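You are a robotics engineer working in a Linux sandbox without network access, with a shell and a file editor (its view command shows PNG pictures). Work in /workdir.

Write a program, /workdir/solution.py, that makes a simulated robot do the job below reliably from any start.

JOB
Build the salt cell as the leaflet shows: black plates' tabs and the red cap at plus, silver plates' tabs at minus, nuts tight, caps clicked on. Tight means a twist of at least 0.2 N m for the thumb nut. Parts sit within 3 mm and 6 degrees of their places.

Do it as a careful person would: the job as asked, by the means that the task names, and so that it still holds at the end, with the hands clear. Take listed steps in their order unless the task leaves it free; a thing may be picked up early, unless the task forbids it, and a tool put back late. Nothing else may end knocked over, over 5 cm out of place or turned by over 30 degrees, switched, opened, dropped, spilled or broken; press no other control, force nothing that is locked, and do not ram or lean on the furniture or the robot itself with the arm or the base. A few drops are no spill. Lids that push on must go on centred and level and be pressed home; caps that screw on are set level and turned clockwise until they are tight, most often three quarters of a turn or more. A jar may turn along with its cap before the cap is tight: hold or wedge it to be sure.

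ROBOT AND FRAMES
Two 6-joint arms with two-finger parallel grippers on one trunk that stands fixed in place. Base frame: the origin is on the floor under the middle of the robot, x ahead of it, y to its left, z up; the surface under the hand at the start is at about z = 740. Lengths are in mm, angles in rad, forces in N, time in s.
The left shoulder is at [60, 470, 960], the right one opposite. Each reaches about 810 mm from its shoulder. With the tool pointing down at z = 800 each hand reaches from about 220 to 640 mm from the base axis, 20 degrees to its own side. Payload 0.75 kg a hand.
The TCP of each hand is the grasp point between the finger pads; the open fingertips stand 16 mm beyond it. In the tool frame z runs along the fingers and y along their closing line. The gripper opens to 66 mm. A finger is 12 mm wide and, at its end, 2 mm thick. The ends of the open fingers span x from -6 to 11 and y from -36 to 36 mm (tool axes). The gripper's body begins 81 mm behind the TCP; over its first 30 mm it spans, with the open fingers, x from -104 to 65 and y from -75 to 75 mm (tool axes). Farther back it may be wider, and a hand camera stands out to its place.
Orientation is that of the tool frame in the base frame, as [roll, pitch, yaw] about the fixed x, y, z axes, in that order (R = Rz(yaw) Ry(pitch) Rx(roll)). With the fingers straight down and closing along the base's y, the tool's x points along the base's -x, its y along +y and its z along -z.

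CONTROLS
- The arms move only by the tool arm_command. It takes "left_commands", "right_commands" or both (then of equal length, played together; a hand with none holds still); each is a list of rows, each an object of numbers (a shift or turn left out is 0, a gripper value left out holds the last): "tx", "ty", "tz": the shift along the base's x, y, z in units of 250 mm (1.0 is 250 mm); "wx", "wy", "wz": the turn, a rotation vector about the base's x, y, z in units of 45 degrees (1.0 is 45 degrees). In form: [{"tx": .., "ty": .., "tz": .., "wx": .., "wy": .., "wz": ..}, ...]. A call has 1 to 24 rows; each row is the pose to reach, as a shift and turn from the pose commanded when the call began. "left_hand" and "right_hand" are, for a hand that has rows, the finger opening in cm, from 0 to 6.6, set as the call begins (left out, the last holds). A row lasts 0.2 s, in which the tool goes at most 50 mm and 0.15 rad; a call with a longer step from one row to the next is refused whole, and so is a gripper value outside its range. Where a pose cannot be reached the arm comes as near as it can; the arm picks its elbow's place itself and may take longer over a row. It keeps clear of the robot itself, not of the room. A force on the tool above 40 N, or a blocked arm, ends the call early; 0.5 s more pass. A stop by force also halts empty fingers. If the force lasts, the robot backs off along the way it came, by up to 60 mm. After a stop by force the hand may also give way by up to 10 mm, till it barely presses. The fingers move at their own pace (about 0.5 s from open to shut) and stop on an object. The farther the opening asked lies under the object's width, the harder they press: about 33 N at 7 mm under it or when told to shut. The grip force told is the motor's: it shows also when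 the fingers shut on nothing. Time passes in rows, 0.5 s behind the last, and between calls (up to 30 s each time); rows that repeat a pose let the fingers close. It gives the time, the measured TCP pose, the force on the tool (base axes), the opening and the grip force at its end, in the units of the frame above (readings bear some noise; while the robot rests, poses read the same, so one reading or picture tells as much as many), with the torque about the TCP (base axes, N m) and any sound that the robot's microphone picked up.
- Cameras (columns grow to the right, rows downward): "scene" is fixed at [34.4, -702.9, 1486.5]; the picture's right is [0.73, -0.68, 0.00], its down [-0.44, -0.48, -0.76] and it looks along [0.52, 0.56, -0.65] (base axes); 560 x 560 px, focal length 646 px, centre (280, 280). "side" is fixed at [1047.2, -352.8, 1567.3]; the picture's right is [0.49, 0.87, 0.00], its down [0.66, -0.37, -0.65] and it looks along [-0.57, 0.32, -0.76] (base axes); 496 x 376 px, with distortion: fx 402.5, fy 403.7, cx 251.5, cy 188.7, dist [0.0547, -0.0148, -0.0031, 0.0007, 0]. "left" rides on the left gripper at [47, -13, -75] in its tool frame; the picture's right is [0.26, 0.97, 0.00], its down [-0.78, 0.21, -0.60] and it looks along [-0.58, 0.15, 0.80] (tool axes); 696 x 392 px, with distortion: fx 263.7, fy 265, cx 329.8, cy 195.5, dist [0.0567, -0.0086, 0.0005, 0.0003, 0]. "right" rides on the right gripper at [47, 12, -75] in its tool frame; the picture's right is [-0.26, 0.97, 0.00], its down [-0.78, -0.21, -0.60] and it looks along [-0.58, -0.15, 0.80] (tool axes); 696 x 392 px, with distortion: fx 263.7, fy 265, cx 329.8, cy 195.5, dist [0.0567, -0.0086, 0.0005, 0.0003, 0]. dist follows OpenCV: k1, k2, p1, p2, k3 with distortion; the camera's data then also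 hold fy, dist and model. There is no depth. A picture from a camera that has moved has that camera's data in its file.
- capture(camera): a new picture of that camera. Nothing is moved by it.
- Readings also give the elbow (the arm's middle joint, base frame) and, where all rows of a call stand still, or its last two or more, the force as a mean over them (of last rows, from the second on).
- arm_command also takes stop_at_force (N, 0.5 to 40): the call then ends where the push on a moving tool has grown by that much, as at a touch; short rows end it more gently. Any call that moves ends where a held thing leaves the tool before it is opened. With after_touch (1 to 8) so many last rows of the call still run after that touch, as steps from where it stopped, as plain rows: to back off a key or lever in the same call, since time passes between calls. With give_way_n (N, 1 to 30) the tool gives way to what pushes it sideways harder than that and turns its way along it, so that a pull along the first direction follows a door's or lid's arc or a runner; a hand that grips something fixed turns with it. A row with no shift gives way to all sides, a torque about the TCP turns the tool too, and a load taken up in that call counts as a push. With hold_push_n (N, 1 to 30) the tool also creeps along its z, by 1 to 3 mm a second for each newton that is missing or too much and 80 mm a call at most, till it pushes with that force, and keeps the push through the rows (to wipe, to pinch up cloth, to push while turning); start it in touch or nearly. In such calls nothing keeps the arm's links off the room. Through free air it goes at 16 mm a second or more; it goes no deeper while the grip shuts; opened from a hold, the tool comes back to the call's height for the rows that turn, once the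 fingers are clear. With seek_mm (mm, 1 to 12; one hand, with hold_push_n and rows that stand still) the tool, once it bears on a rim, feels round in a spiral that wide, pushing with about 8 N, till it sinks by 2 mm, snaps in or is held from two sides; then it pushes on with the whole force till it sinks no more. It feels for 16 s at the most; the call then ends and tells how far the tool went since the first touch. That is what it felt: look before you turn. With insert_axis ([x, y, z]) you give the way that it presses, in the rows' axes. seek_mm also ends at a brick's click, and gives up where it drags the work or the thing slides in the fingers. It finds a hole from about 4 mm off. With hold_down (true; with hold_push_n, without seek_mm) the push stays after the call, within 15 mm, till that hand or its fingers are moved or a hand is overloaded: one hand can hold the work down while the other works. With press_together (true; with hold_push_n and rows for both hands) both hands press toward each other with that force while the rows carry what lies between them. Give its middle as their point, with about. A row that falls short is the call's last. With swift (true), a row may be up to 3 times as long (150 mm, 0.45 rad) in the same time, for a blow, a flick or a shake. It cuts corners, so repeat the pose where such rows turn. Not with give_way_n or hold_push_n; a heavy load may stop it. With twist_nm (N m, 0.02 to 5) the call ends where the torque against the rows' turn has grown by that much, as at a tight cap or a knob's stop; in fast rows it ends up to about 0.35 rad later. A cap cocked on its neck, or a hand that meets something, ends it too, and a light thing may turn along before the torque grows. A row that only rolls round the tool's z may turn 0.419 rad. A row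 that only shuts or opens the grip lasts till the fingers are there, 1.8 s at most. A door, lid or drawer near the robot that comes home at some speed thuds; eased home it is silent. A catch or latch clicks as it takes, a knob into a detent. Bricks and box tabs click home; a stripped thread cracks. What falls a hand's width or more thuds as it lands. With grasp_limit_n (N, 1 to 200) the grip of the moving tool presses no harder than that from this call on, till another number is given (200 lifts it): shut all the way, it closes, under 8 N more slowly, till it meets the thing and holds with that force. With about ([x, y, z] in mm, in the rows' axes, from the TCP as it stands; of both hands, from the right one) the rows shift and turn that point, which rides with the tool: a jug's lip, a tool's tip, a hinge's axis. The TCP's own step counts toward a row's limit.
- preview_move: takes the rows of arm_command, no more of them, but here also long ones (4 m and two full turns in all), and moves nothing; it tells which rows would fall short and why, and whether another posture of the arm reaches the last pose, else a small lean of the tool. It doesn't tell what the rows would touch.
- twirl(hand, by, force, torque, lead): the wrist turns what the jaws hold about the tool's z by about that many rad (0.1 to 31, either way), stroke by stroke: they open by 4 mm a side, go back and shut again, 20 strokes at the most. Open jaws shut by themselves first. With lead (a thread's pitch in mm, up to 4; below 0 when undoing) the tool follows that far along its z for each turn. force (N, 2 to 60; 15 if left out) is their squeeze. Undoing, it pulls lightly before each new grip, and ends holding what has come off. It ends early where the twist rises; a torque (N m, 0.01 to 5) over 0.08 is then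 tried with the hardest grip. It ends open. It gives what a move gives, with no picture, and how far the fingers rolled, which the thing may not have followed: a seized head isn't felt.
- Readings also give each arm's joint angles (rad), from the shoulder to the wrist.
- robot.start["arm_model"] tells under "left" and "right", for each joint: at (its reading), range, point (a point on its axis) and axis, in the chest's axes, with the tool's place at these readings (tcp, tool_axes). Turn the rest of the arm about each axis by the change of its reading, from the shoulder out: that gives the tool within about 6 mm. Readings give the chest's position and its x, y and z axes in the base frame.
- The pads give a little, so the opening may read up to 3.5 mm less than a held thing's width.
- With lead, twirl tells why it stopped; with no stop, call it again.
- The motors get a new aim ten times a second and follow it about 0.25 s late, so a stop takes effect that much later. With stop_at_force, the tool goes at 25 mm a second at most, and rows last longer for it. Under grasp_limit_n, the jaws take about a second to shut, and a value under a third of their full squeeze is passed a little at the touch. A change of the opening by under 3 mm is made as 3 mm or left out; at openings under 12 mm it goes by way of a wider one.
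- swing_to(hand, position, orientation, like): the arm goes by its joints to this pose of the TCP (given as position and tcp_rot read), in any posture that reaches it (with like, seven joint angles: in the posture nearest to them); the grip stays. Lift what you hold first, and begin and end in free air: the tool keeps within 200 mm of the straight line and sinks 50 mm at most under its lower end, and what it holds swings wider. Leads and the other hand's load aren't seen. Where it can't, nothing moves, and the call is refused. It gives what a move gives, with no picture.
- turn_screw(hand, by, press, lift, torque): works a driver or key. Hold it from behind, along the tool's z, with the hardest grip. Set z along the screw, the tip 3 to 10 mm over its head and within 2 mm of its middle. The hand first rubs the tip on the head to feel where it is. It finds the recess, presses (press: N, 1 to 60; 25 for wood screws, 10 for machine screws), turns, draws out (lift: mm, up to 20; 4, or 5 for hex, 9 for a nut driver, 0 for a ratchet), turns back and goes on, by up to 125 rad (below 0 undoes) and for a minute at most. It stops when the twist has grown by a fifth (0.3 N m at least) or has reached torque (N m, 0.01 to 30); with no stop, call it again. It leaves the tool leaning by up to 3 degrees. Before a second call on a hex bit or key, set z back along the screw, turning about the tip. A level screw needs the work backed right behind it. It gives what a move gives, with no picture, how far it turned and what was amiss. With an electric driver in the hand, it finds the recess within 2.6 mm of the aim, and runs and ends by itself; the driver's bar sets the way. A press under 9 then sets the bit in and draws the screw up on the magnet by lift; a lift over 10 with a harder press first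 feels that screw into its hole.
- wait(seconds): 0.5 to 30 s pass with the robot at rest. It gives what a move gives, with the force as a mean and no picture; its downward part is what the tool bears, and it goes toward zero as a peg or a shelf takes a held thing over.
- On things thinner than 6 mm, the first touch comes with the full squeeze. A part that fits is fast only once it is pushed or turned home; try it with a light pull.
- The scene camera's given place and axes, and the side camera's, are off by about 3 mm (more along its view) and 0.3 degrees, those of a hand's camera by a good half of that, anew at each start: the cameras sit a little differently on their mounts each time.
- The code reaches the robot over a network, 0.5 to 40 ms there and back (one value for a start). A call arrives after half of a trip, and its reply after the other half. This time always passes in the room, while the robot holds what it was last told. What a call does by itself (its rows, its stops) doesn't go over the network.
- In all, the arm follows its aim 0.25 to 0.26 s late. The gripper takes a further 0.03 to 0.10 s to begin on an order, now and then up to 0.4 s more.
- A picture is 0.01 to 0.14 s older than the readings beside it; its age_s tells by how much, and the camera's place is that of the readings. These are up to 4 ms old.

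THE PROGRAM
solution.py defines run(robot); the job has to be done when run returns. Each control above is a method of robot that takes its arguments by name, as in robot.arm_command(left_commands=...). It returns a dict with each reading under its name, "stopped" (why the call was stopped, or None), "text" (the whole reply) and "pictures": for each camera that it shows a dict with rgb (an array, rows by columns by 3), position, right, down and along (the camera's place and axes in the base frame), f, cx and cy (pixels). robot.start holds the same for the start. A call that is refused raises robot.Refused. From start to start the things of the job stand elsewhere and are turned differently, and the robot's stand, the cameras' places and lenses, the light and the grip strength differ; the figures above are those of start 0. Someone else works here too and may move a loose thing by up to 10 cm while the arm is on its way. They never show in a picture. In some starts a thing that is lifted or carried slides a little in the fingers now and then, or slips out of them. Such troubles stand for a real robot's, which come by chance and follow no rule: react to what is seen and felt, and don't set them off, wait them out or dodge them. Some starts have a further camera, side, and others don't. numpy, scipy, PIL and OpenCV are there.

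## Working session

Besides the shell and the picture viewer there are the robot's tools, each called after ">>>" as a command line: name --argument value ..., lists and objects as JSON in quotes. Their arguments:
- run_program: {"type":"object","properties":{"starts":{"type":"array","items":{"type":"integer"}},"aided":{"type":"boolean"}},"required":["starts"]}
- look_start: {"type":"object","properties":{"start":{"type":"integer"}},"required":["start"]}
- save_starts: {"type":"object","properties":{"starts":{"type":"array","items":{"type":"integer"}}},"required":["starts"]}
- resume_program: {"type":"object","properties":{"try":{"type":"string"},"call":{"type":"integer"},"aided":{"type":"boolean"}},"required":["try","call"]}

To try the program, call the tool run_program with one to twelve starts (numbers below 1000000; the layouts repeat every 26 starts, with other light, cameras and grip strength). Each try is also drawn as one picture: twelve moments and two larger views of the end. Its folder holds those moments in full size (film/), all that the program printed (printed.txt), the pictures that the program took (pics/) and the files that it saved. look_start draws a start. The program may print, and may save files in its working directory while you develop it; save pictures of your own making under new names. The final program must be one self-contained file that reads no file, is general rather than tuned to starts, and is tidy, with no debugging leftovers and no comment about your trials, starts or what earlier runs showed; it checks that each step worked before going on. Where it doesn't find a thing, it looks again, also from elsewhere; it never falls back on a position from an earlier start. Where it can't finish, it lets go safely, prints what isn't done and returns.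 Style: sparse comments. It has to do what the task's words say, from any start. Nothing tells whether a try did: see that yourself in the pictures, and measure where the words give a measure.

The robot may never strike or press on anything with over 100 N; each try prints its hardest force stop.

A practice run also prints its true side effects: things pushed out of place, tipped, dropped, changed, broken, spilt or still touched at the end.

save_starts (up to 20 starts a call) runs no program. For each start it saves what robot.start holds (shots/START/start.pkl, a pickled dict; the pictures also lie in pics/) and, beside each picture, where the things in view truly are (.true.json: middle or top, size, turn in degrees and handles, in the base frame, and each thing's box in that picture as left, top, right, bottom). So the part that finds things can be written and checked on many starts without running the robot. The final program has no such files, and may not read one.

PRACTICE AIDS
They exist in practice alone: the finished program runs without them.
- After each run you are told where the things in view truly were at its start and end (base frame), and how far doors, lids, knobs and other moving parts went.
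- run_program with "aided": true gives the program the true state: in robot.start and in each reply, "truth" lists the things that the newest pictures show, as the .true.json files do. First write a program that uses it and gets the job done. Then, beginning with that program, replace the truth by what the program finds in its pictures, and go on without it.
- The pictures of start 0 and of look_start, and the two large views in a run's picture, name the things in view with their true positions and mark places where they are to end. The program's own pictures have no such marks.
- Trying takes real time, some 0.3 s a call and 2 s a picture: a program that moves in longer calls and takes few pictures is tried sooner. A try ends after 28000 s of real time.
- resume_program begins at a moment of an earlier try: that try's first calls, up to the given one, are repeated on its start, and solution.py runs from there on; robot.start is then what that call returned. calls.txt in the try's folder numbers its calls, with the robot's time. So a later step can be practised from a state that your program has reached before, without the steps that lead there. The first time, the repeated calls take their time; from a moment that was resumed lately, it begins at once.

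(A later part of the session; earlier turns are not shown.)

View /workdir/v/a.png

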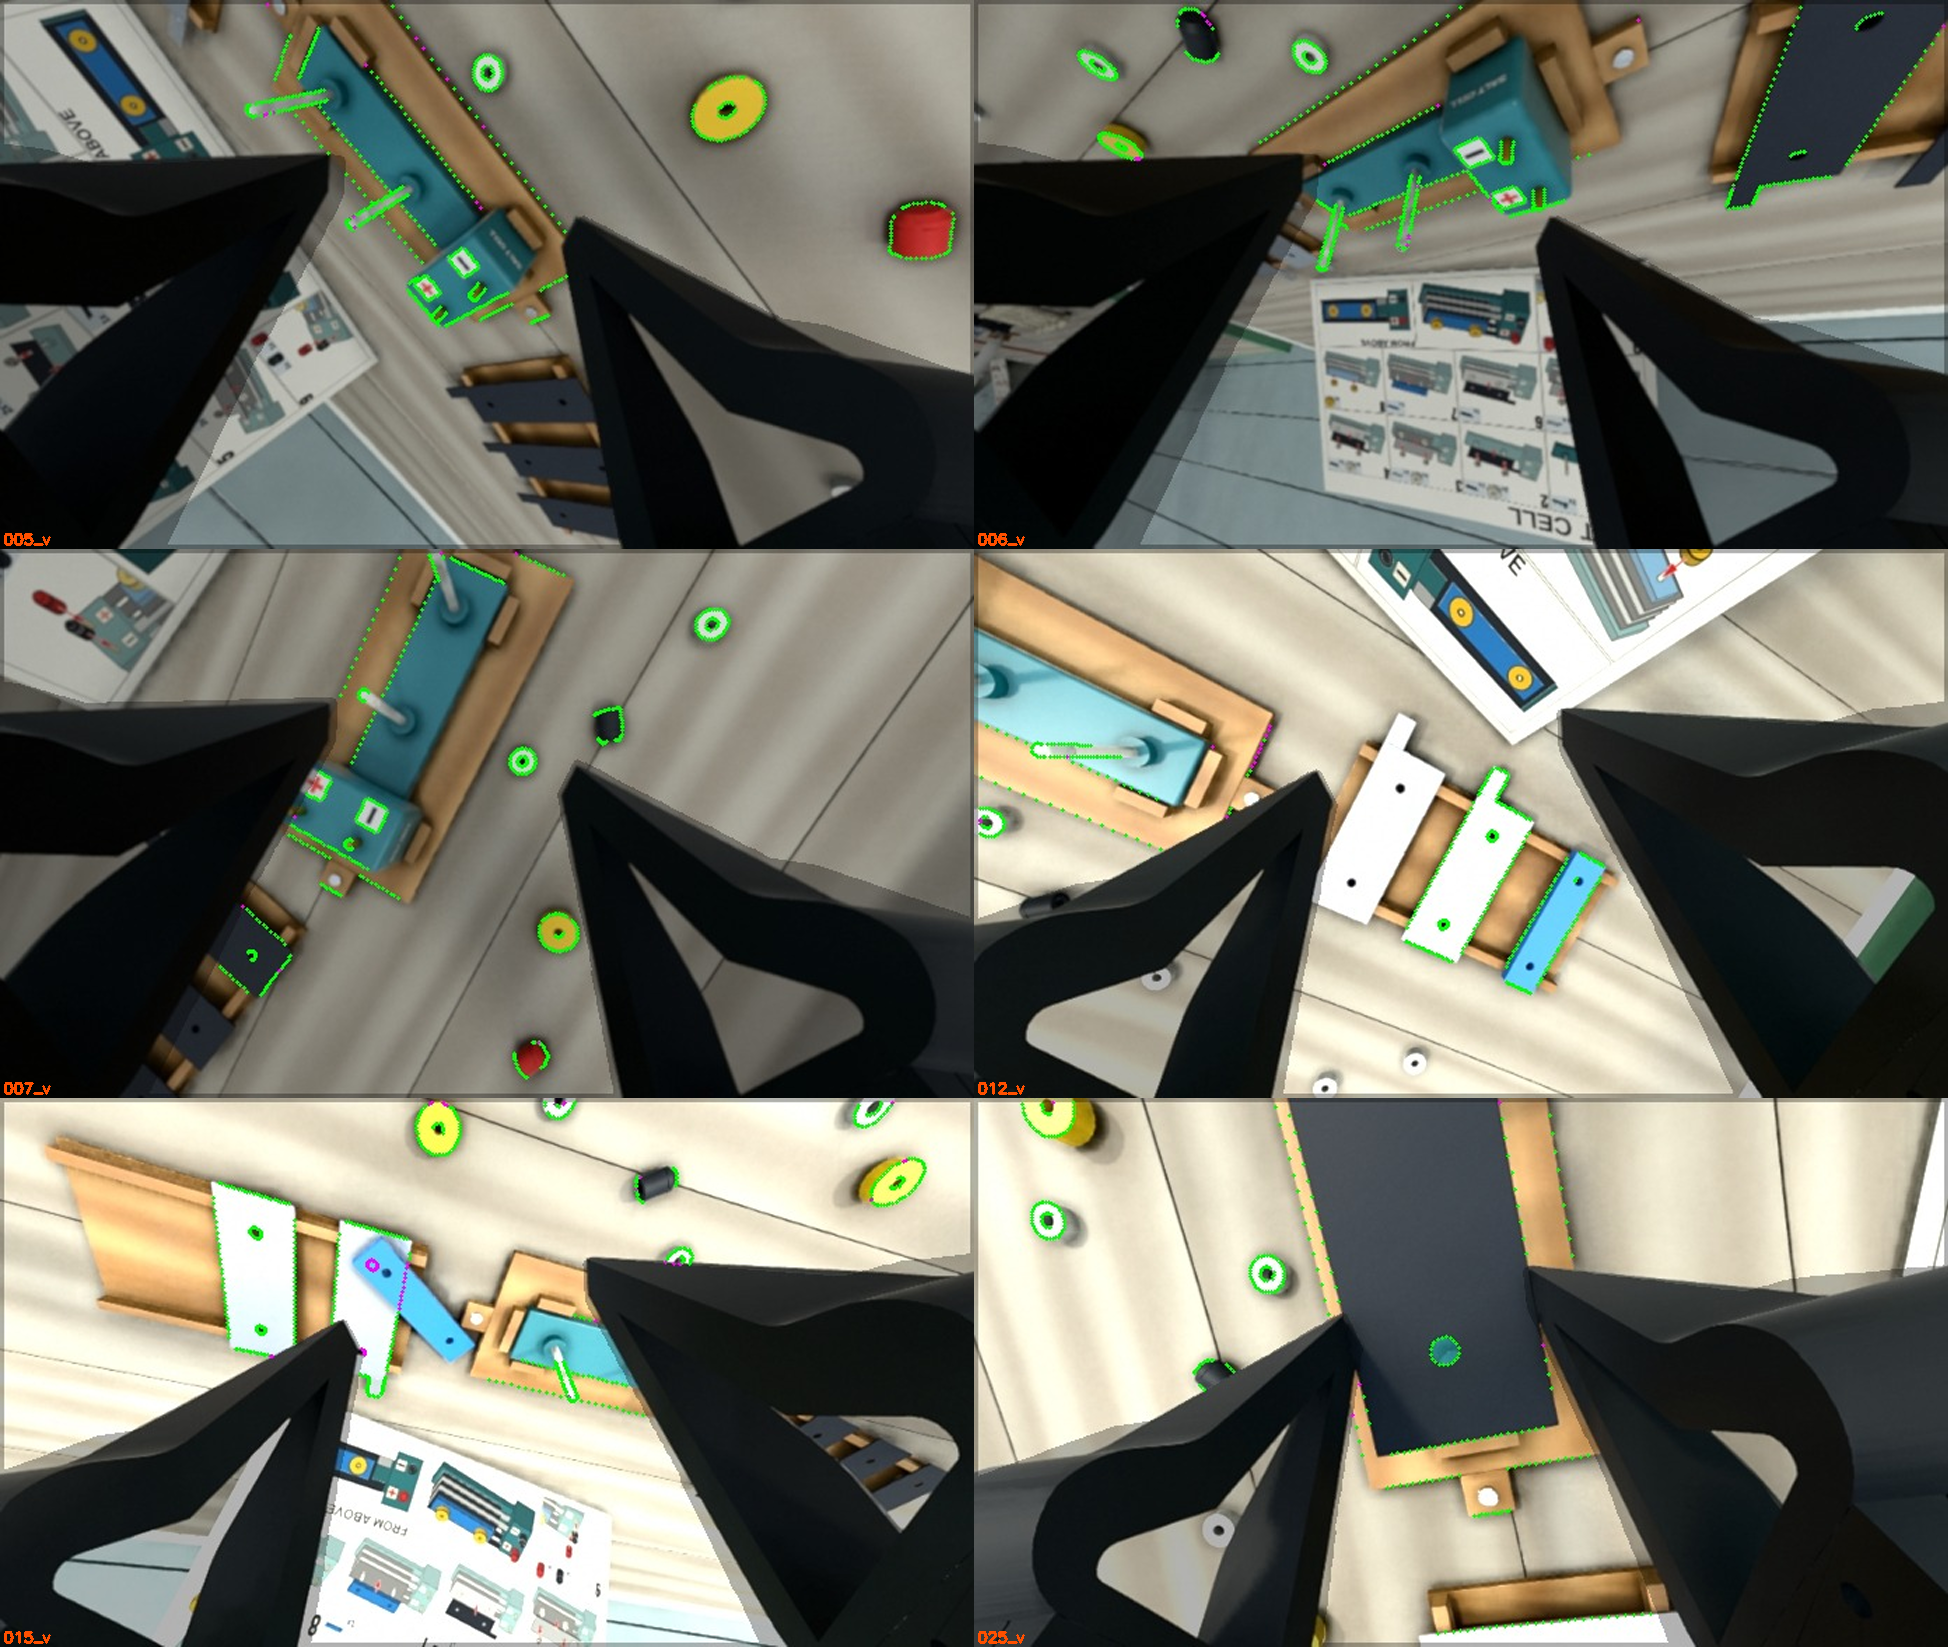

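View /workdir/runs/046_start60/film.png

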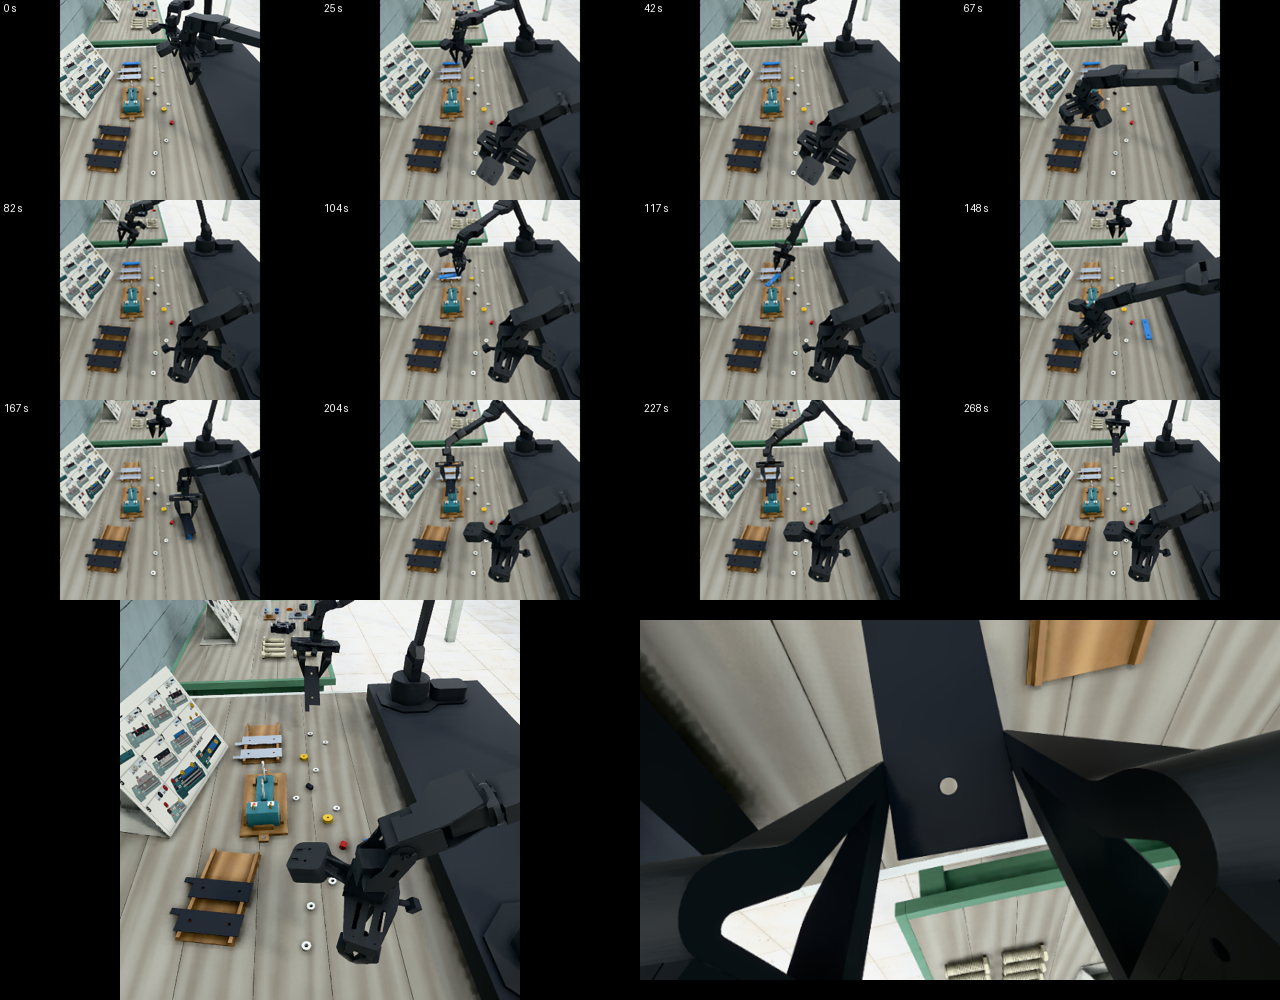

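```bash
cd /workdir/dev; ls; wc -l src/*.py; cat mk.sh; ls runs | tail -20
```

```text
an2.py
an3.py
an4.py
an5.py
an6.py
an7.py
an8.py
an9.py
ba0.pkl
ba0.py
ba1.pkl
ba1.py
ba2.py
cells.pkl
det.pkl
devlib.py
devrun.py
e1.py
e2.py
e3.py
e4.py
e5.py
e6.py
e7.py
e8.py
e9.py
ed1.py
eng.py
fail10.pkl
fail22.pkl
hid.py
hid2.py
hp.py
kin0.py
lay.py
mk.sh
n1.py
nl.py
nl2.py
o0.txt
o22.txt
off.py
old
p1.py
p10.py
p11.py
p12.py
p13.py
p14.py
p2.py
p3.py
p4.py
p5.py
p6.py
p7.py
p8.py
p9.py
pall.sh
pnp0.py
res.npy
rg.py
rg2.py
rough.py
rp.py
s1.pkl
s1.py
s10.py
s11.py
s12.py
s2.pkl
s2.py
s3.py
s4.py
s5.py
s6.py
s7.py
s8.py
s9.py
src
src_037
src_038
src_040
src_044
t1.py
t10.py
t11.py
t12.py
t13.py
t14.py
t15.py
t16.py
t17.py
t18.py
t19.py
t2.py
t3.py
t4.py
t5.py
t6.py
t7.py
t8.py
t9.py
t9r.py
tile.py
tl.py
u.py
x1.py
x10.py
x11.py
x12.py
x13.py
x14.py
x15.py
x16.py
x17.py
x18.py
x2.py
x3.py
x4.py
x5.py
x6.py
x7.py
x8.py
x9.py
xf.py
xh.py
xh2.py
xlib.py
xn.py
xp.py
xq.py
   94 src/a_geo.py
  188 src/b_shape.py
  230 src/c_view.py
  119 src/d_world.py
  214 src/e_arm.py
  190 src/e_arm2.py
  259 src/f_find.py
  151 src/g_plan.py
  269 src/h_task.py
  279 src/i_build.py
 1993 total
#!/bin/sh
cd /workdir/dev; cat src/*.py devlib.py devrun.py "$@" > /workdir/solution.py; python -m py_compile /workdir/solution.pyls: cannot access 'runs': No such file or directory
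```

```bash
cd /workdir/dev; cat src/a_geo.py src/b_shape.py src/c_view.py
```

```text
"""Builds the salt cell with two soft arms, guided by model fits in the hand cameras' pictures.

Lengths are in mm, poses are 4x4 matrices in the base frame, twists are (shift, turn).
"""
from collections import namedtuple
from contextlib import contextmanager, suppress
from functools import cache
from itertools import product

import cv2
import numpy as np
from numpy.linalg import inv, norm
from scipy.spatial.transform import Rotation

TABLE = 740.0
DEG = np.pi / 180
UP = np.array([0.0, 0.0, 1.0])
TWIST_SCALE = np.array([1, 1, 1, 100, 100, 100])  # weighs a turn by what it does 100 mm away


class Trouble(Exception):
    """A step that did not work out."""


class Lost(Trouble):
    """A part is not where it was thought to be."""

    def __init__(self, part, how):
        super().__init__(f'the {part.kind} {how}')
        self.part = part


# ---------------------------------------------------------------- geometry

def rot_x(a):
    c, s = np.cos(a), np.sin(a)
    return np.array([[1, 0, 0], [0, c, -s], [0, s, c]])


def rot_y(a):
    c, s = np.cos(a), np.sin(a)
    return np.array([[c, 0, s], [0, 1, 0], [-s, 0, c]])


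def rot_z(a):
    c, s = np.cos(a), np.sin(a)
    return np.array([[c, -s, 0], [s, c, 0], [0, 0, 1]])


def rot_of(vector):
    return cv2.Rodrigues(np.array(vector, float))[0]


def vector_of(R):
    return Rotation.from_matrix(R).as_rotvec()


def frame(p=(0, 0, 0), R=np.eye(3)):
    T = np.eye(4)
    T[:3, :3], T[:3, 3] = R, p
    return T


def carry(T, points):
    return np.asarray(points, float) @ T[:3, :3].T + T[:3, 3]


def shifted(T, by):
    return frame(T[:3, 3] + by, T[:3, :3])


def twisted(T, twist):
    return frame(T[:3, 3] + twist[:3], rot_of(twist[3:]) @ T[:3, :3])


def twist_between(A, B):
    return np.r_[B[:3, 3] - A[:3, 3], vector_of(B[:3, :3] @ A[:3, :3].T)]


def heading(v):
    return np.arctan2(v[1], v[0])


def wrapped(a, period=2 * np.pi):
    return (a + period / 2) % period - period / 2


def unit(v):
    return v / (norm(v, axis=-1, keepdims=True) + 1e-12)


def spread(shift, turn):
    """Covariance of a twist from standard deviations in mm and degrees."""
    return np.diag(np.r_[np.ones(3) * shift, np.ones(3) * turn * DEG] ** 2 + 1e-12)


# ---------------------------------------------------------------- shapes

# Red minus green, blue minus green and log brightness, relative to the table's colour; then their spreads.
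COLOURS = {
    'wood': (0.22, -0.24, -0.15, 0.09, 0.10, 0.40),
    'teal': (-0.50, 0.17, -0.35, 0.18, 0.10, 0.50),
    'white': (-0.04, 0.06, 0.05, 0.05, 0.07, 0.45),
    'rod': (-0.03, 0.05, 0.10, 0.08, 0.08, 0.30),
    'brass': (0.12, -0.52, -0.35, 0.16, 0.22, 0.50),
    'black': (-0.04, 0.11, -0.90, 0.10, 0.12, 0.40),
    'silver': (-0.08, 0.14, 0.05, 0.04, 0.05, 0.30),
    'blue': (-0.41, 0.53, -0.05, 0.16, 0.18, 0.45),
    'yellow': (0.08, -0.43, 0.00, 0.065, 0.18, 0.40),
    'red': (0.85, 0.02, -0.45, 0.30, 0.12, 0.45),
    'jet': (-0.04, 0.09, -1.30, 0.09, 0.09, 0.30),
}
MATERIALS = list(COLOURS)
PALETTE = np.array([COLOURS[m] for m in MATERIALS])


class Solid:
    """An upright box or cylinder, with upright holes (x, y, radius). Only `edges` are looked for."""

    def __init__(self, material, x, y, z, rounded=False, holes=(), edges='top side'):
        self.material = MATERIALS.index(material)
        self.lo, self.hi = np.array([x, y, z], float).T
        self.rounded, self.holes, self.edges = rounded, holes, edges
        self.middle = (self.lo + self.hi) / 2
        self.radius = (self.hi[0] - self.lo[0]) / 2

    def hit(self, origin, rays):
        """Distance along each ray to this solid, infinite for a miss."""
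        with np.errstate(divide='ignore', invalid='ignore'):
            a, b = (self.lo - origin) / rays, (self.hi - origin) / rays
            near, far = np.minimum(a, b), np.maximum(a, b)
            enter, leave = near.max(1), far.min(1)
            if self.rounded:
                first, last = self._circle(origin, rays, self.middle[:2], self.radius)
                enter, leave = np.maximum(near[:, 2], first), np.minimum(far[:, 2], last)
            for x, y, radius in self.holes:
                first, last = self._circle(origin, rays, (x, y), radius)
                enter = np.where((first < enter) & (enter < last), last, enter)
            return np.where((enter < leave) & (enter > 0), enter, np.inf)

    def distance(self, points):
        """How far each point lies outside this solid; below zero inside it."""
        beyond = abs(points - self.middle) - (self.hi - self.middle)
        if self.rounded:
            beyond = np.stack([norm((points - self.middle)[..., :2], axis=-1) - self.radius, beyond[..., 2]], -1)
        return norm(np.maximum(beyond, 0), axis=-1) + np.minimum(beyond.max(-1), 0)

    @staticmethod
    def _circle(origin, rays, centre, radius):
        o, d = origin[:2] - centre, rays[:, :2]
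        a, b = (d * d).sum(1), d @ o
        root = np.sqrt(b * b - a * (o @ o - radius ** 2))
        return (-b - root) / a, (-b + root) / a

    def outline(self, eye):
        """Rows of point, tangent and a direction that leads off the face, for the edges seen from `eye`."""
        rows = []

        def line(a, b, out):
            count = int(max(2, min(norm(b - a) / 2, 30)))
            for k in (np.arange(count) + 0.5) / count:
                rows.append(np.r_[a + (b - a) * (0.06 + 0.88 * k), unit(b - a), out])

        def circle(x, y, z, radius, sign, count, axial=0):
            for a in np.arange(count) * 2 * np.pi / count:
                c, s = np.cos(a), np.sin(a)
                rows.append([x + radius * c, y + radius * s, z, -s, c, 0, sign * c, sign * s, axial])

        above = eye[2] > self.middle[2]
        z0, z1 = (self.lo[2], self.hi[2]) if above else (self.hi[2], self.lo[2])
        if 'top' in self.edges:
            for x, y, radius in self.holes:
                circle(x, y, z1, radius, -1, 20)
        if self.rounded:
            if 'top' in self.edges:
                circle(*self.middle[:2], z1, self.radius, 1, int(12 + 3 * self.radius))
            for name, z, axial in (('mouth', self.lo[2], -1), ('crown', self.hi[2], 1)):
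                if name in self.edges:
                    circle(*self.middle[:2], z, self.radius, 1, int(12 + 3 * self.radius), axial)
            away = eye[:2] - self.middle[:2]
            if 'side' in self.edges and norm(away) > self.radius:
                for sign in (-1, 1):
                    out = rot_z(heading(away) + sign * np.arccos(self.radius / norm(away)))[:, 0]
                    foot = np.r_[self.middle[:2], 0] + out * self.radius
                    line(foot + z0 * UP, foot + z1 * UP, out)
        else:
            corners = np.array([[x, y, 0] for x, y in zip(
                (self.lo[0], self.hi[0], self.hi[0], self.lo[0]), (self.lo[1], self.lo[1], self.hi[1], self.hi[1]))])
            for a, b in zip(corners, np.roll(corners, -1, 0)):
                out = np.cross(unit(b - a), UP)
                facing = out @ (eye - a) > 0
                if 'top' in self.edges and not (facing and 'foot' in self.edges):
                    line(a + z1 * UP, b + z1 * UP, out)
                elif facing and 'foot' in self.edges:
                    line(a + z0 * UP, b + z0 * UP, np.sign(z0 - z1) * UP)
        return np.array(rows, float).reshape(-1, 9)


def box(material, x, y, z, **more):
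    return Solid(material, x, y, z, **more)


def cylinder(material, x, y, radius, z, **more):
    return Solid(material, (x - radius, x + radius), (y - radius, y + radius), z, rounded=True, **more)


def plate(material, side):
    return [box(material, (-24.9, 24.9), (-65, 64.9), (0, 2), holes=[(0, -40, 3.7), (0, 40, 3.7)], edges='top foot'),
            box(material, sorted((side * 11.2, side * 24.9)), (60, 86.8), (0, 2), edges='top foot')]


def cap(material):
    return [cylinder(material, 0, 0, CAP_RADIUS, (0, 16.2), edges='side mouth'),
            cylinder(material, 0, 0, 7.5, (16.2, 17.5), edges='side'),
            cylinder(material, 0, 0, 6.5, (17.5, 18.8), edges='side'),
            cylinder(material, 0, 0, 5.4, (18.8, CAP_LENGTH), edges='side crown')]


# Each frame stands on the thing's underside. The cell's y leads from between the rods to its head, its x to plus.
SIDES = (-1, 1)
ROD_Y, ROD_TOP, BOSS_TOP = 40, 90, 28
POST_X, POST_Y, POST_TOP, HEAD_TOP = 21, 121, 71, 58
CAP_RADIUS, CAP_LENGTH = 8, 20.1
RACK_TOP, RACK_PITCH = 14, 80
JIG_BOLTS = [(0, -106, 8), (0, 171, 8)]
SHAPES = {
    'jig': [box('wood', (-59.9, 59.9), (-94.5, 159.8), (0, 8), edges='top foot'),
            box('wood', (-11, 11), (-116.4, 181.7), (0, 8), edges='top foot'),
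            box('wood', (-20, 20), (-79, -71), (8, 18), edges=''),
            *[box('wood', sorted((s * 25, s * 33)), (-67, -37), (8, 18), edges='') for s in SIDES],
            *[box('wood', sorted((s * 40, s * 48)), (96, 128), (8, 18), edges='') for s in SIDES]],
    'cell': [box('teal', (-23.9, 23.9), (-70, 95), (8, 19.2), edges='top foot'),
             box('teal', (-38.9, 38.9), (91.4, 133.2), (8, HEAD_TOP), edges='top'),
             *[box('white', sorted((s * 12.8, s * 29.2)), (93.6, 110), (HEAD_TOP, HEAD_TOP + 0.1)) for s in SIDES],
             *[cylinder('brass', s * POST_X, POST_Y, 2.9, (HEAD_TOP, POST_TOP)) for s in SIDES],
             *[cylinder('teal', 0, s * ROD_Y, 9, (19.2, BOSS_TOP), edges='') for s in SIDES],
             *[cylinder('rod', 0, s * ROD_Y, 3.05, (BOSS_TOP, ROD_TOP - 0.8)) for s in SIDES]],
    'black plate': plate('black', 1),
    'silver plate': plate('silver', -1),
    'bar': [box('blue', (-14, 14), (-60, 60), (0, 8), holes=[(0, -40, 3.6), (0, 40, 3.6)], edges='top foot')],
    'ring': [cylinder('white', 0, 0, 9.0, (0, 8), holes=[(0, 0, 3.5)], edges='top')],
    'nut': [cylinder('yellow', 0, 0, 13, (0, 15), holes=[(0, 0, 3.1)], edges='top')],
    'red cap': cap('red'),
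    'black cap': cap('jet'),
    'site': [box('wood', (-42, 42), (-200, 95), (-1, 1), edges='')],
    'rack': [box('wood', (-117, 117), (-56, 56), (0, 5), edges=''),
             *[box('wood', (-117, 117), sorted((s * 48, s * 56)), (0, RACK_TOP - 0.1), edges='') for s in SIDES]],
}

# How many there are, the width between the pads, the opening to come down with, the pinched spot, that spot's height over
# the fingertips, how freely it turns in the grip about its own axes, and the turn (degrees) that leaves it the same.
Part = namedtuple('Part', 'count width opening spot bite play symmetry')
PARTS = {
    'black plate': Part(3, 50, 66, (0, -33, 1), 4.3, (1, 0.5, 0.5), 360),
    'silver plate': Part(2, 50, 66, (0, -33, 1), 4.3, (1, 0.5, 0.5), 360),
    'bar': Part(1, 28, 46, (0, -33, 4), 4.0, (1, 0.5, 0.5), 180),
    'ring': Part(8, 17, 34, (0, 0, 4), 3.7, (0.3, 0.1, 0), 12),
    'nut': Part(2, 24, 42, (0, 0, 9), 5.5, (0.3, 0.1, 0), 12),
    'red cap': Part(1, 16, 34, (0, 0, 11), 5.5, (1, 0.3, 0), 12),
    'black cap': Part(1, 16, 34, (0, 0, 11), 5.5, (1, 0.3, 0), 12),
}
PLATES, ROUND = ('black plate', 'silver plate'), ('ring', 'nut')
RACKED, SMALL = PLATES + ('bar',), ROUND + ('red cap', 'black cap')
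FACE_DOWN, END_FOR_END = frame(2 * UP, rot_y(np.pi)), frame(CAP_LENGTH * UP, rot_y(np.pi))  # of a plate, of a cap


def resting(kind, x, y, yaw, level):
    if 'cap' in kind:
        R = rot_z(yaw) @ rot_x(-np.pi / 2)
        return frame(np.array([x, y, level + CAP_RADIUS]) - R[:, 2] * CAP_LENGTH / 2, R)
    return frame((x, y, level), rot_z(yaw))


def face_down(kind, pose):
    return kind in PLATES and pose[2, 2] < -0.7


def lying(kind, shift, turn):
    """The doubt, in its own axes, about a thing that rests on a level face."""
    if 'cap' in kind:
        return spread([shift, 0.1, shift], [0.1, turn, 0])
    return spread([shift, shift, 0.1], [0.05, 0.05, turn * (kind not in ROUND)])


# ---------------------------------------------------------------- pictures

# One finger in the tool frame, y counted outward from its pad: the tip, the waist and the knuckle.
FINGER_TIP = np.array([[-2.3, 0.2, 16], [7.9, 0.2, 16], [7.5, 2.1, 16], [-2.3, 2.1, 16]])
FINGER_WAIST = np.array([[-17.8, 4.3, -30], [17.2, 4.3, -30], [17.2, 21.2, -30], [-17.8, 21.2, -30]])
FINGER_KNUCKLE = np.array([[17, 2, -30], [20, 22, -32], [25, 42, -48], [29, 2, -48], [29, 42, -62],
                           [-26, 4, -62], [-26, 42, -62], [-18, 4, -30]])
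RIMMED = [MATERIALS.index('white'), MATERIALS.index('yellow')]  # these show a rim even against their own flank
Fit = namedtuple('Fit', 'pose sought found score')


def colour_features(rgb):
    light = rgb.mean(-1) + 0.15
    return np.stack([(rgb[..., 0] - rgb[..., 1]) / light, (rgb[..., 2] - rgb[..., 1]) / light,
                     np.log(np.maximum(light, 0.05) / 1.15)], -1)


def strangeness(features, material):
    """How many spreads a colour lies from a material's."""
    row = PALETTE[MATERIALS.index(material) if isinstance(material, str) else material]
    return norm((features - row[..., :3]) / row[..., 3:], axis=-1)


class View:
    """A picture taken from the pose `camera`. A hand's view also has the camera's mount and the opening."""

    def __init__(self, picture, camera, mount=None, opening=None):
        self.rgb = np.asarray(picture['rgb'], np.float32)
        self.focal = np.array([picture['f'], picture.get('fy', picture['f'])], float)
        self.centre = np.array([picture['cx'], picture['cy']], float)
        self.lens = np.array(picture.get('dist', np.zeros(5)), float)
        self.camera = camera
        self.image = None
        self.free = np.zeros(self.rgb.shape[:2], np.uint8)
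        self.free[3:-3, 3:-3] = 1
        if mount is not None:
            self.mask_fingers(mount, opening)

    def pixels(self, points, camera=None):
        p = carry(inv(self.camera if camera is None else camera), points)
        x, y = np.moveaxis(np.clip(p[..., :2] / np.maximum(p[..., 2:], 1), -1.9, 1.9), -1, 0)
        k1, k2, p1, p2, k3 = self.lens
        r2 = x * x + y * y
        scale = 1 + r2 * (k1 + r2 * (k2 + r2 * k3))
        bent = [x * scale + 2 * p1 * x * y + p2 * (r2 + 2 * x * x), y * scale + p1 * (r2 + 2 * y * y) + 2 * p2 * x * y]
        return np.where(p[..., 2:] > 5, np.stack(bent, -1) * self.focal + self.centre, -99)

    def rays(self, pixels):
        flat = (np.asarray(pixels, float).reshape(-1, 1, 2) - self.centre) / self.focal
        flat = cv2.undistortPoints(flat, np.eye(3), self.lens)[:, 0]
        return unit(np.c_[flat, np.ones(len(flat))] @ self.camera[:3, :3].T)

    def ground(self, pixels, z):
        rays, eye = self.rays(pixels), self.camera[:3, 3]
        return eye + rays * ((z - eye[2]) / np.minimum(rays[:, 2], -1e-3))[:, None]

    def mask_fingers(self, mount, opening):
        for side in SIDES:
            for part in (np.r_[FINGER_TIP, FINGER_WAIST], FINGER_KNUCKLE):
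                points = (part + [0, opening / 2, 0]) * [1, side, 1]
                p = carry(inv(mount), points)
                hull = cv2.convexHull((p[:, :2] / np.maximum(p[:, 2:], 4)).astype(np.float32))[:, 0]
                rim = np.concatenate([np.linspace(a, b, 30) for a, b in zip(hull, np.roll(hull, -1, 0))])
                rim = np.round(self.pixels(np.c_[rim, np.ones(len(rim))] * 50, np.eye(4))).astype(np.int32)
                cv2.fillPoly(self.free, [rim], 0)
                cv2.polylines(self.free, [rim], True, 0, 5)

    @staticmethod
    def sample(image, pixels, interpolation=cv2.INTER_LINEAR):
        flat = np.asarray(pixels, np.float32).reshape(-1, 2)
        grid = np.pad(flat, ((0, -len(flat) % 512 or 512), (0, 0))).reshape(-1, 512, 2)
        values = cv2.remap(image, grid[..., 0].copy(), grid[..., 1].copy(), interpolation)
        return values.reshape(-1, *image.shape[2:])[:len(flat)].reshape(np.shape(pixels)[:-1] + image.shape[2:])

    def visible(self, pixels):
        return self.sample(self.free, pixels, cv2.INTER_NEAREST) > 0

    def covers(self, points, camera=None):
        """Whether each point is in view and near enough for a small part to be told."""
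        camera = self.camera if camera is None else camera
        return self.visible(self.pixels(points, camera)) & (norm(points - camera[:3, 3], axis=-1) < 430)

    def oddness(self, points, material):
        """How many spreads the colour at a good third of these points lies from a material's."""
        pixels = self.pixels(points)
        odd = strangeness(colour_features(self.sample(self.image, pixels)), material)[self.visible(pixels)]
        return np.percentile(odd, 35) if len(odd) else np.inf

    def shows(self, solids, pose):
        spots = np.concatenate([np.linspace(solid.lo, solid.hi, 5) for solid in solids])
        return self.visible(self.pixels(carry(pose, spots))).any()

    def table_colour(self):
        x, y = np.meshgrid(np.arange(270, 720, 6.0), np.arange(-600, 450, 6.0))
        pixels = self.pixels(np.stack([x, y, np.full_like(x, TABLE)], -1).reshape(-1, 3))
        seen = self.sample(self.rgb, pixels[self.visible(pixels)])
        seen = seen[seen.mean(1) > 0.5 * np.percentile(seen.mean(1), 80)]
        tints = seen / seen.mean(1, keepdims=True)
        odd = norm(tints - np.median(tints, 0), axis=1)
        return np.percentile(seen[odd <= np.percentile(odd, 60)], 60, axis=0)

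    def balance(self, white):
        self.image = (self.rgb / white).astype(np.float32)

    def cast(self, bodies, rays):
        """Distance and material of what each ray meets first. A body is a pair of solids and their pose."""
        depth, material = np.full(len(rays), np.inf), np.full(len(rays), -1)
        for solids, pose in bodies:
            origin, local = carry(inv(pose), self.camera[:3, 3]), rays @ pose[:3, :3]
            for solid in solids:
                distance = solid.hit(origin, local)
                nearer = distance < depth
                depth[nearer], material[nearer] = distance[nearer], solid.material
        return depth, material

    def model_edges(self, bodies, masked=True):
        """The bodies' edges that should show: point, pixel, outward normal, pixels per mm, material, body."""
        eye = self.camera[:3, 3]
        rows = [np.zeros((0, 11))]
        for index, (solids, pose) in enumerate(bodies):
            R = pose[:3, :3]
            for solid in solids:
                o = solid.outline(carry(inv(pose), eye))
                rows.append(np.c_[carry(pose, o[:, :3]), o[:, 3:6] @ R.T, o[:, 6:] @ R.T,
                                  np.tile([solid.material, index], (len(o), 1))])
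        rows = np.concatenate(rows)
        rows = rows[self.visible(self.pixels(rows[:, :3])) | (not masked)]
        points, tangents, outward = rows[:, :3], rows[:, 3:6], rows[:, 6:9]
        material, owner = rows[:, 9].astype(int), rows[:, 10].astype(int)
        pixels = self.pixels(points)
        slopes = np.stack([(self.pixels(points + step) - pixels) * 20 for step in np.eye(3) / 20], -1)
        normals = unit(np.einsum('nij,nj->ni', slopes, tangents))[:, ::-1] * [1, -1]
        gain = np.einsum('ni,nij->nj', normals, slopes)
        sign = np.sign((gain * outward).sum(1))[:, None]
        normals, gain = normals * sign, gain * sign
        keep = np.ones(len(rows), bool)
        if len(rows):
            distance = norm(points - eye, axis=1)
            depth, inside = self.cast(bodies, self.rays(pixels - 1.2 * normals))
            behind, outside = self.cast(bodies, self.rays(pixels + 1.2 * normals))
            keep = (inside == material) & (abs(depth - distance) < 4) & (behind > distance - 2.5)
            keep &= (outside != material) | np.isin(material, RIMMED) & (behind < distance + 6)
        return [a[keep] for a in (points, pixels, normals, gain, material, owner)]

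    def picture_edges(self, pixels, normals, material, reach):
        """The three best steps in colour along each normal: their offsets in pixels and their weights."""
        steps = np.arange(-int(reach.max()) - 2.5, int(reach.max()) + 2.6, 0.5)
        line = pixels[:, None] + steps[:, None] * normals[:, None]
        along = (normals[:, ::-1] * [1, -1])[:, None]
        rgb = sum(self.sample(self.image, line + k * along) for k in (-1, 0, 1)) / 3
        free = self.visible(line)
        change = rgb[:, 2:] - rgb[:, :-2]
        change = (change[:, 2:] + 2 * change[:, 1:-1] + change[:, :-2])[:, 2:-2] / 4
        grey = change.mean(-1, keepdims=True)
        size = norm(grey + 2 * (change - grey), axis=-1)
        before, at, after = size[:, :-2], size[:, 1:-1], size[:, 2:]
        offsets = steps[5:-5] + 0.25 * np.clip((after - before) / (2 * at - before - after + 1e-6), -1, 1)
        odd = strangeness(colour_features(rgb), material[:, None])
        inner, outer = odd[:, 1:-9], odd[:, 9:-1]
        weight = (at >= before) & (at > after) & (abs(offsets) < reach[:, None]) & free[:, 1:-9] & free[:, 9:-1]
        weight = weight * at ** 2 / (at ** 2 + 0.07 ** 2) / (1 + (inner / 3) ** 4) / (1 + np.exp(np.clip(2 * (inner - outer), -9, 9)))
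        best = np.argsort(-weight, axis=1)[:, :3]
        return np.take_along_axis(offsets, best, 1), np.take_along_axis(weight, best, 1)

    def fit(self, bodies, basis, guess=0):
        """Lays the bodies' edges on the picture's.

        basis[0] turns standard normal unknowns into the camera's twist, basis[1:] into the bodies'.
        Gives the unknowns, their covariance, and for each body its edges sought and found.
        """
        first = [self.camera] + [pose for _, pose in bodies]
        ones = np.eye(basis.shape[2])
        total, belief, information = np.zeros(len(ones)) + guess, ones, 0 * ones
        sought = found = np.zeros(len(bodies))
        for number in range(3):
            poses = [twisted(pose, twist) for pose, twist in zip(first, basis @ total)]
            self.camera = poses[0]
            points, pixels, normals, gain, material, owner = self.model_edges(
                [(solids, pose) for (solids, _), pose in zip(bodies, poses[1:])])
            if len(points) < 6:
                break
            J = -np.c_[gain, np.cross(points - poses[0][:3, 3], gain)] @ basis[0]
            for index in np.unique(owner):
                own = owner == index
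                J[own] += np.c_[gain[own], np.cross(points[own] - poses[index + 1][:3, 3], gain[own])] @ basis[index + 1]
            scatter = np.sqrt(((J @ belief) * J).sum(1))
            reach = np.clip(2.5 * scatter + 2, 3, 30)
            offsets, weights = self.picture_edges(pixels, normals, material, reach)
            step, information, agreed = agree(J, offsets, weights, total, belief, reach)
            total = total + step
            belief = inv(ones + information / (30 if number == 0 else 1))
            sought, found = np.bincount(owner, minlength=len(bodies)), np.bincount(owner, agreed, len(bodies))
        self.camera = first[0]
        return total, inv(ones + information), sought, found

    def fit_alone(self, solids, pose, doubt, others=()):
        """Fits one body among others that stay."""
        basis = np.zeros((len(others) + 2, 6, 6))
        basis[1] = np.kron(np.eye(2), pose[:3, :3]) @ np.sqrt(doubt)
        unknowns, _, sought, found = self.fit([(solids, pose), *[(other.solids, other.pose) for other in others]], basis)
        return Fit(twisted(pose, basis[1] @ unknowns), sought[0], found[0], found[0] - sought[0] / 2)


def agree(J, offsets, weights, total, belief, reach):
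    """The step that most edge candidates agree on, the information they give, and each edge's support."""
    def support(steps, width):
        miss = offsets - (steps @ J.T)[..., None]
        return weights * np.exp(-0.5 * (miss / width) ** 2)

    def cost(steps, width):
        return ((total + steps) ** 2).sum(-1) / 2 - np.log(support(steps, width).max(-1) + 0.15).sum(-1) / 3

    starts = np.zeros((1, len(total)))
    if np.percentile(reach, 90) > 6:
        draws = np.random.default_rng(0).standard_normal((300, len(total))) @ np.linalg.cholesky(belief).T
        starts = np.r_[starts, draws[np.argsort(cost(draws, np.maximum(reach / 6, 1)[:, None]))[:4]]]
    results = []
    for step in starts:
        for width in np.geomspace(np.maximum(reach / 4, 1.0), 0.6, 9):
            share = support(step, width[:, None])
            share = share / (share.sum(1, keepdims=True) + 0.08)
            trust = (share * weights).sum(1) / (1.5 * width) ** 2
            target = (share * offsets).sum(1) / (share.sum(1) + 1e-9)
            information = J.T @ (J * trust[:, None])
            step = np.linalg.solve(np.eye(len(total)) + information, J.T @ (trust * target) - total)
        results.append((cost(step, 0.8), step, information))
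    _, step, information = min(results, key=lambda r: r[0])
    return step, information, np.minimum(support(step, 1.0).max(1) * 2.5, 1)
```

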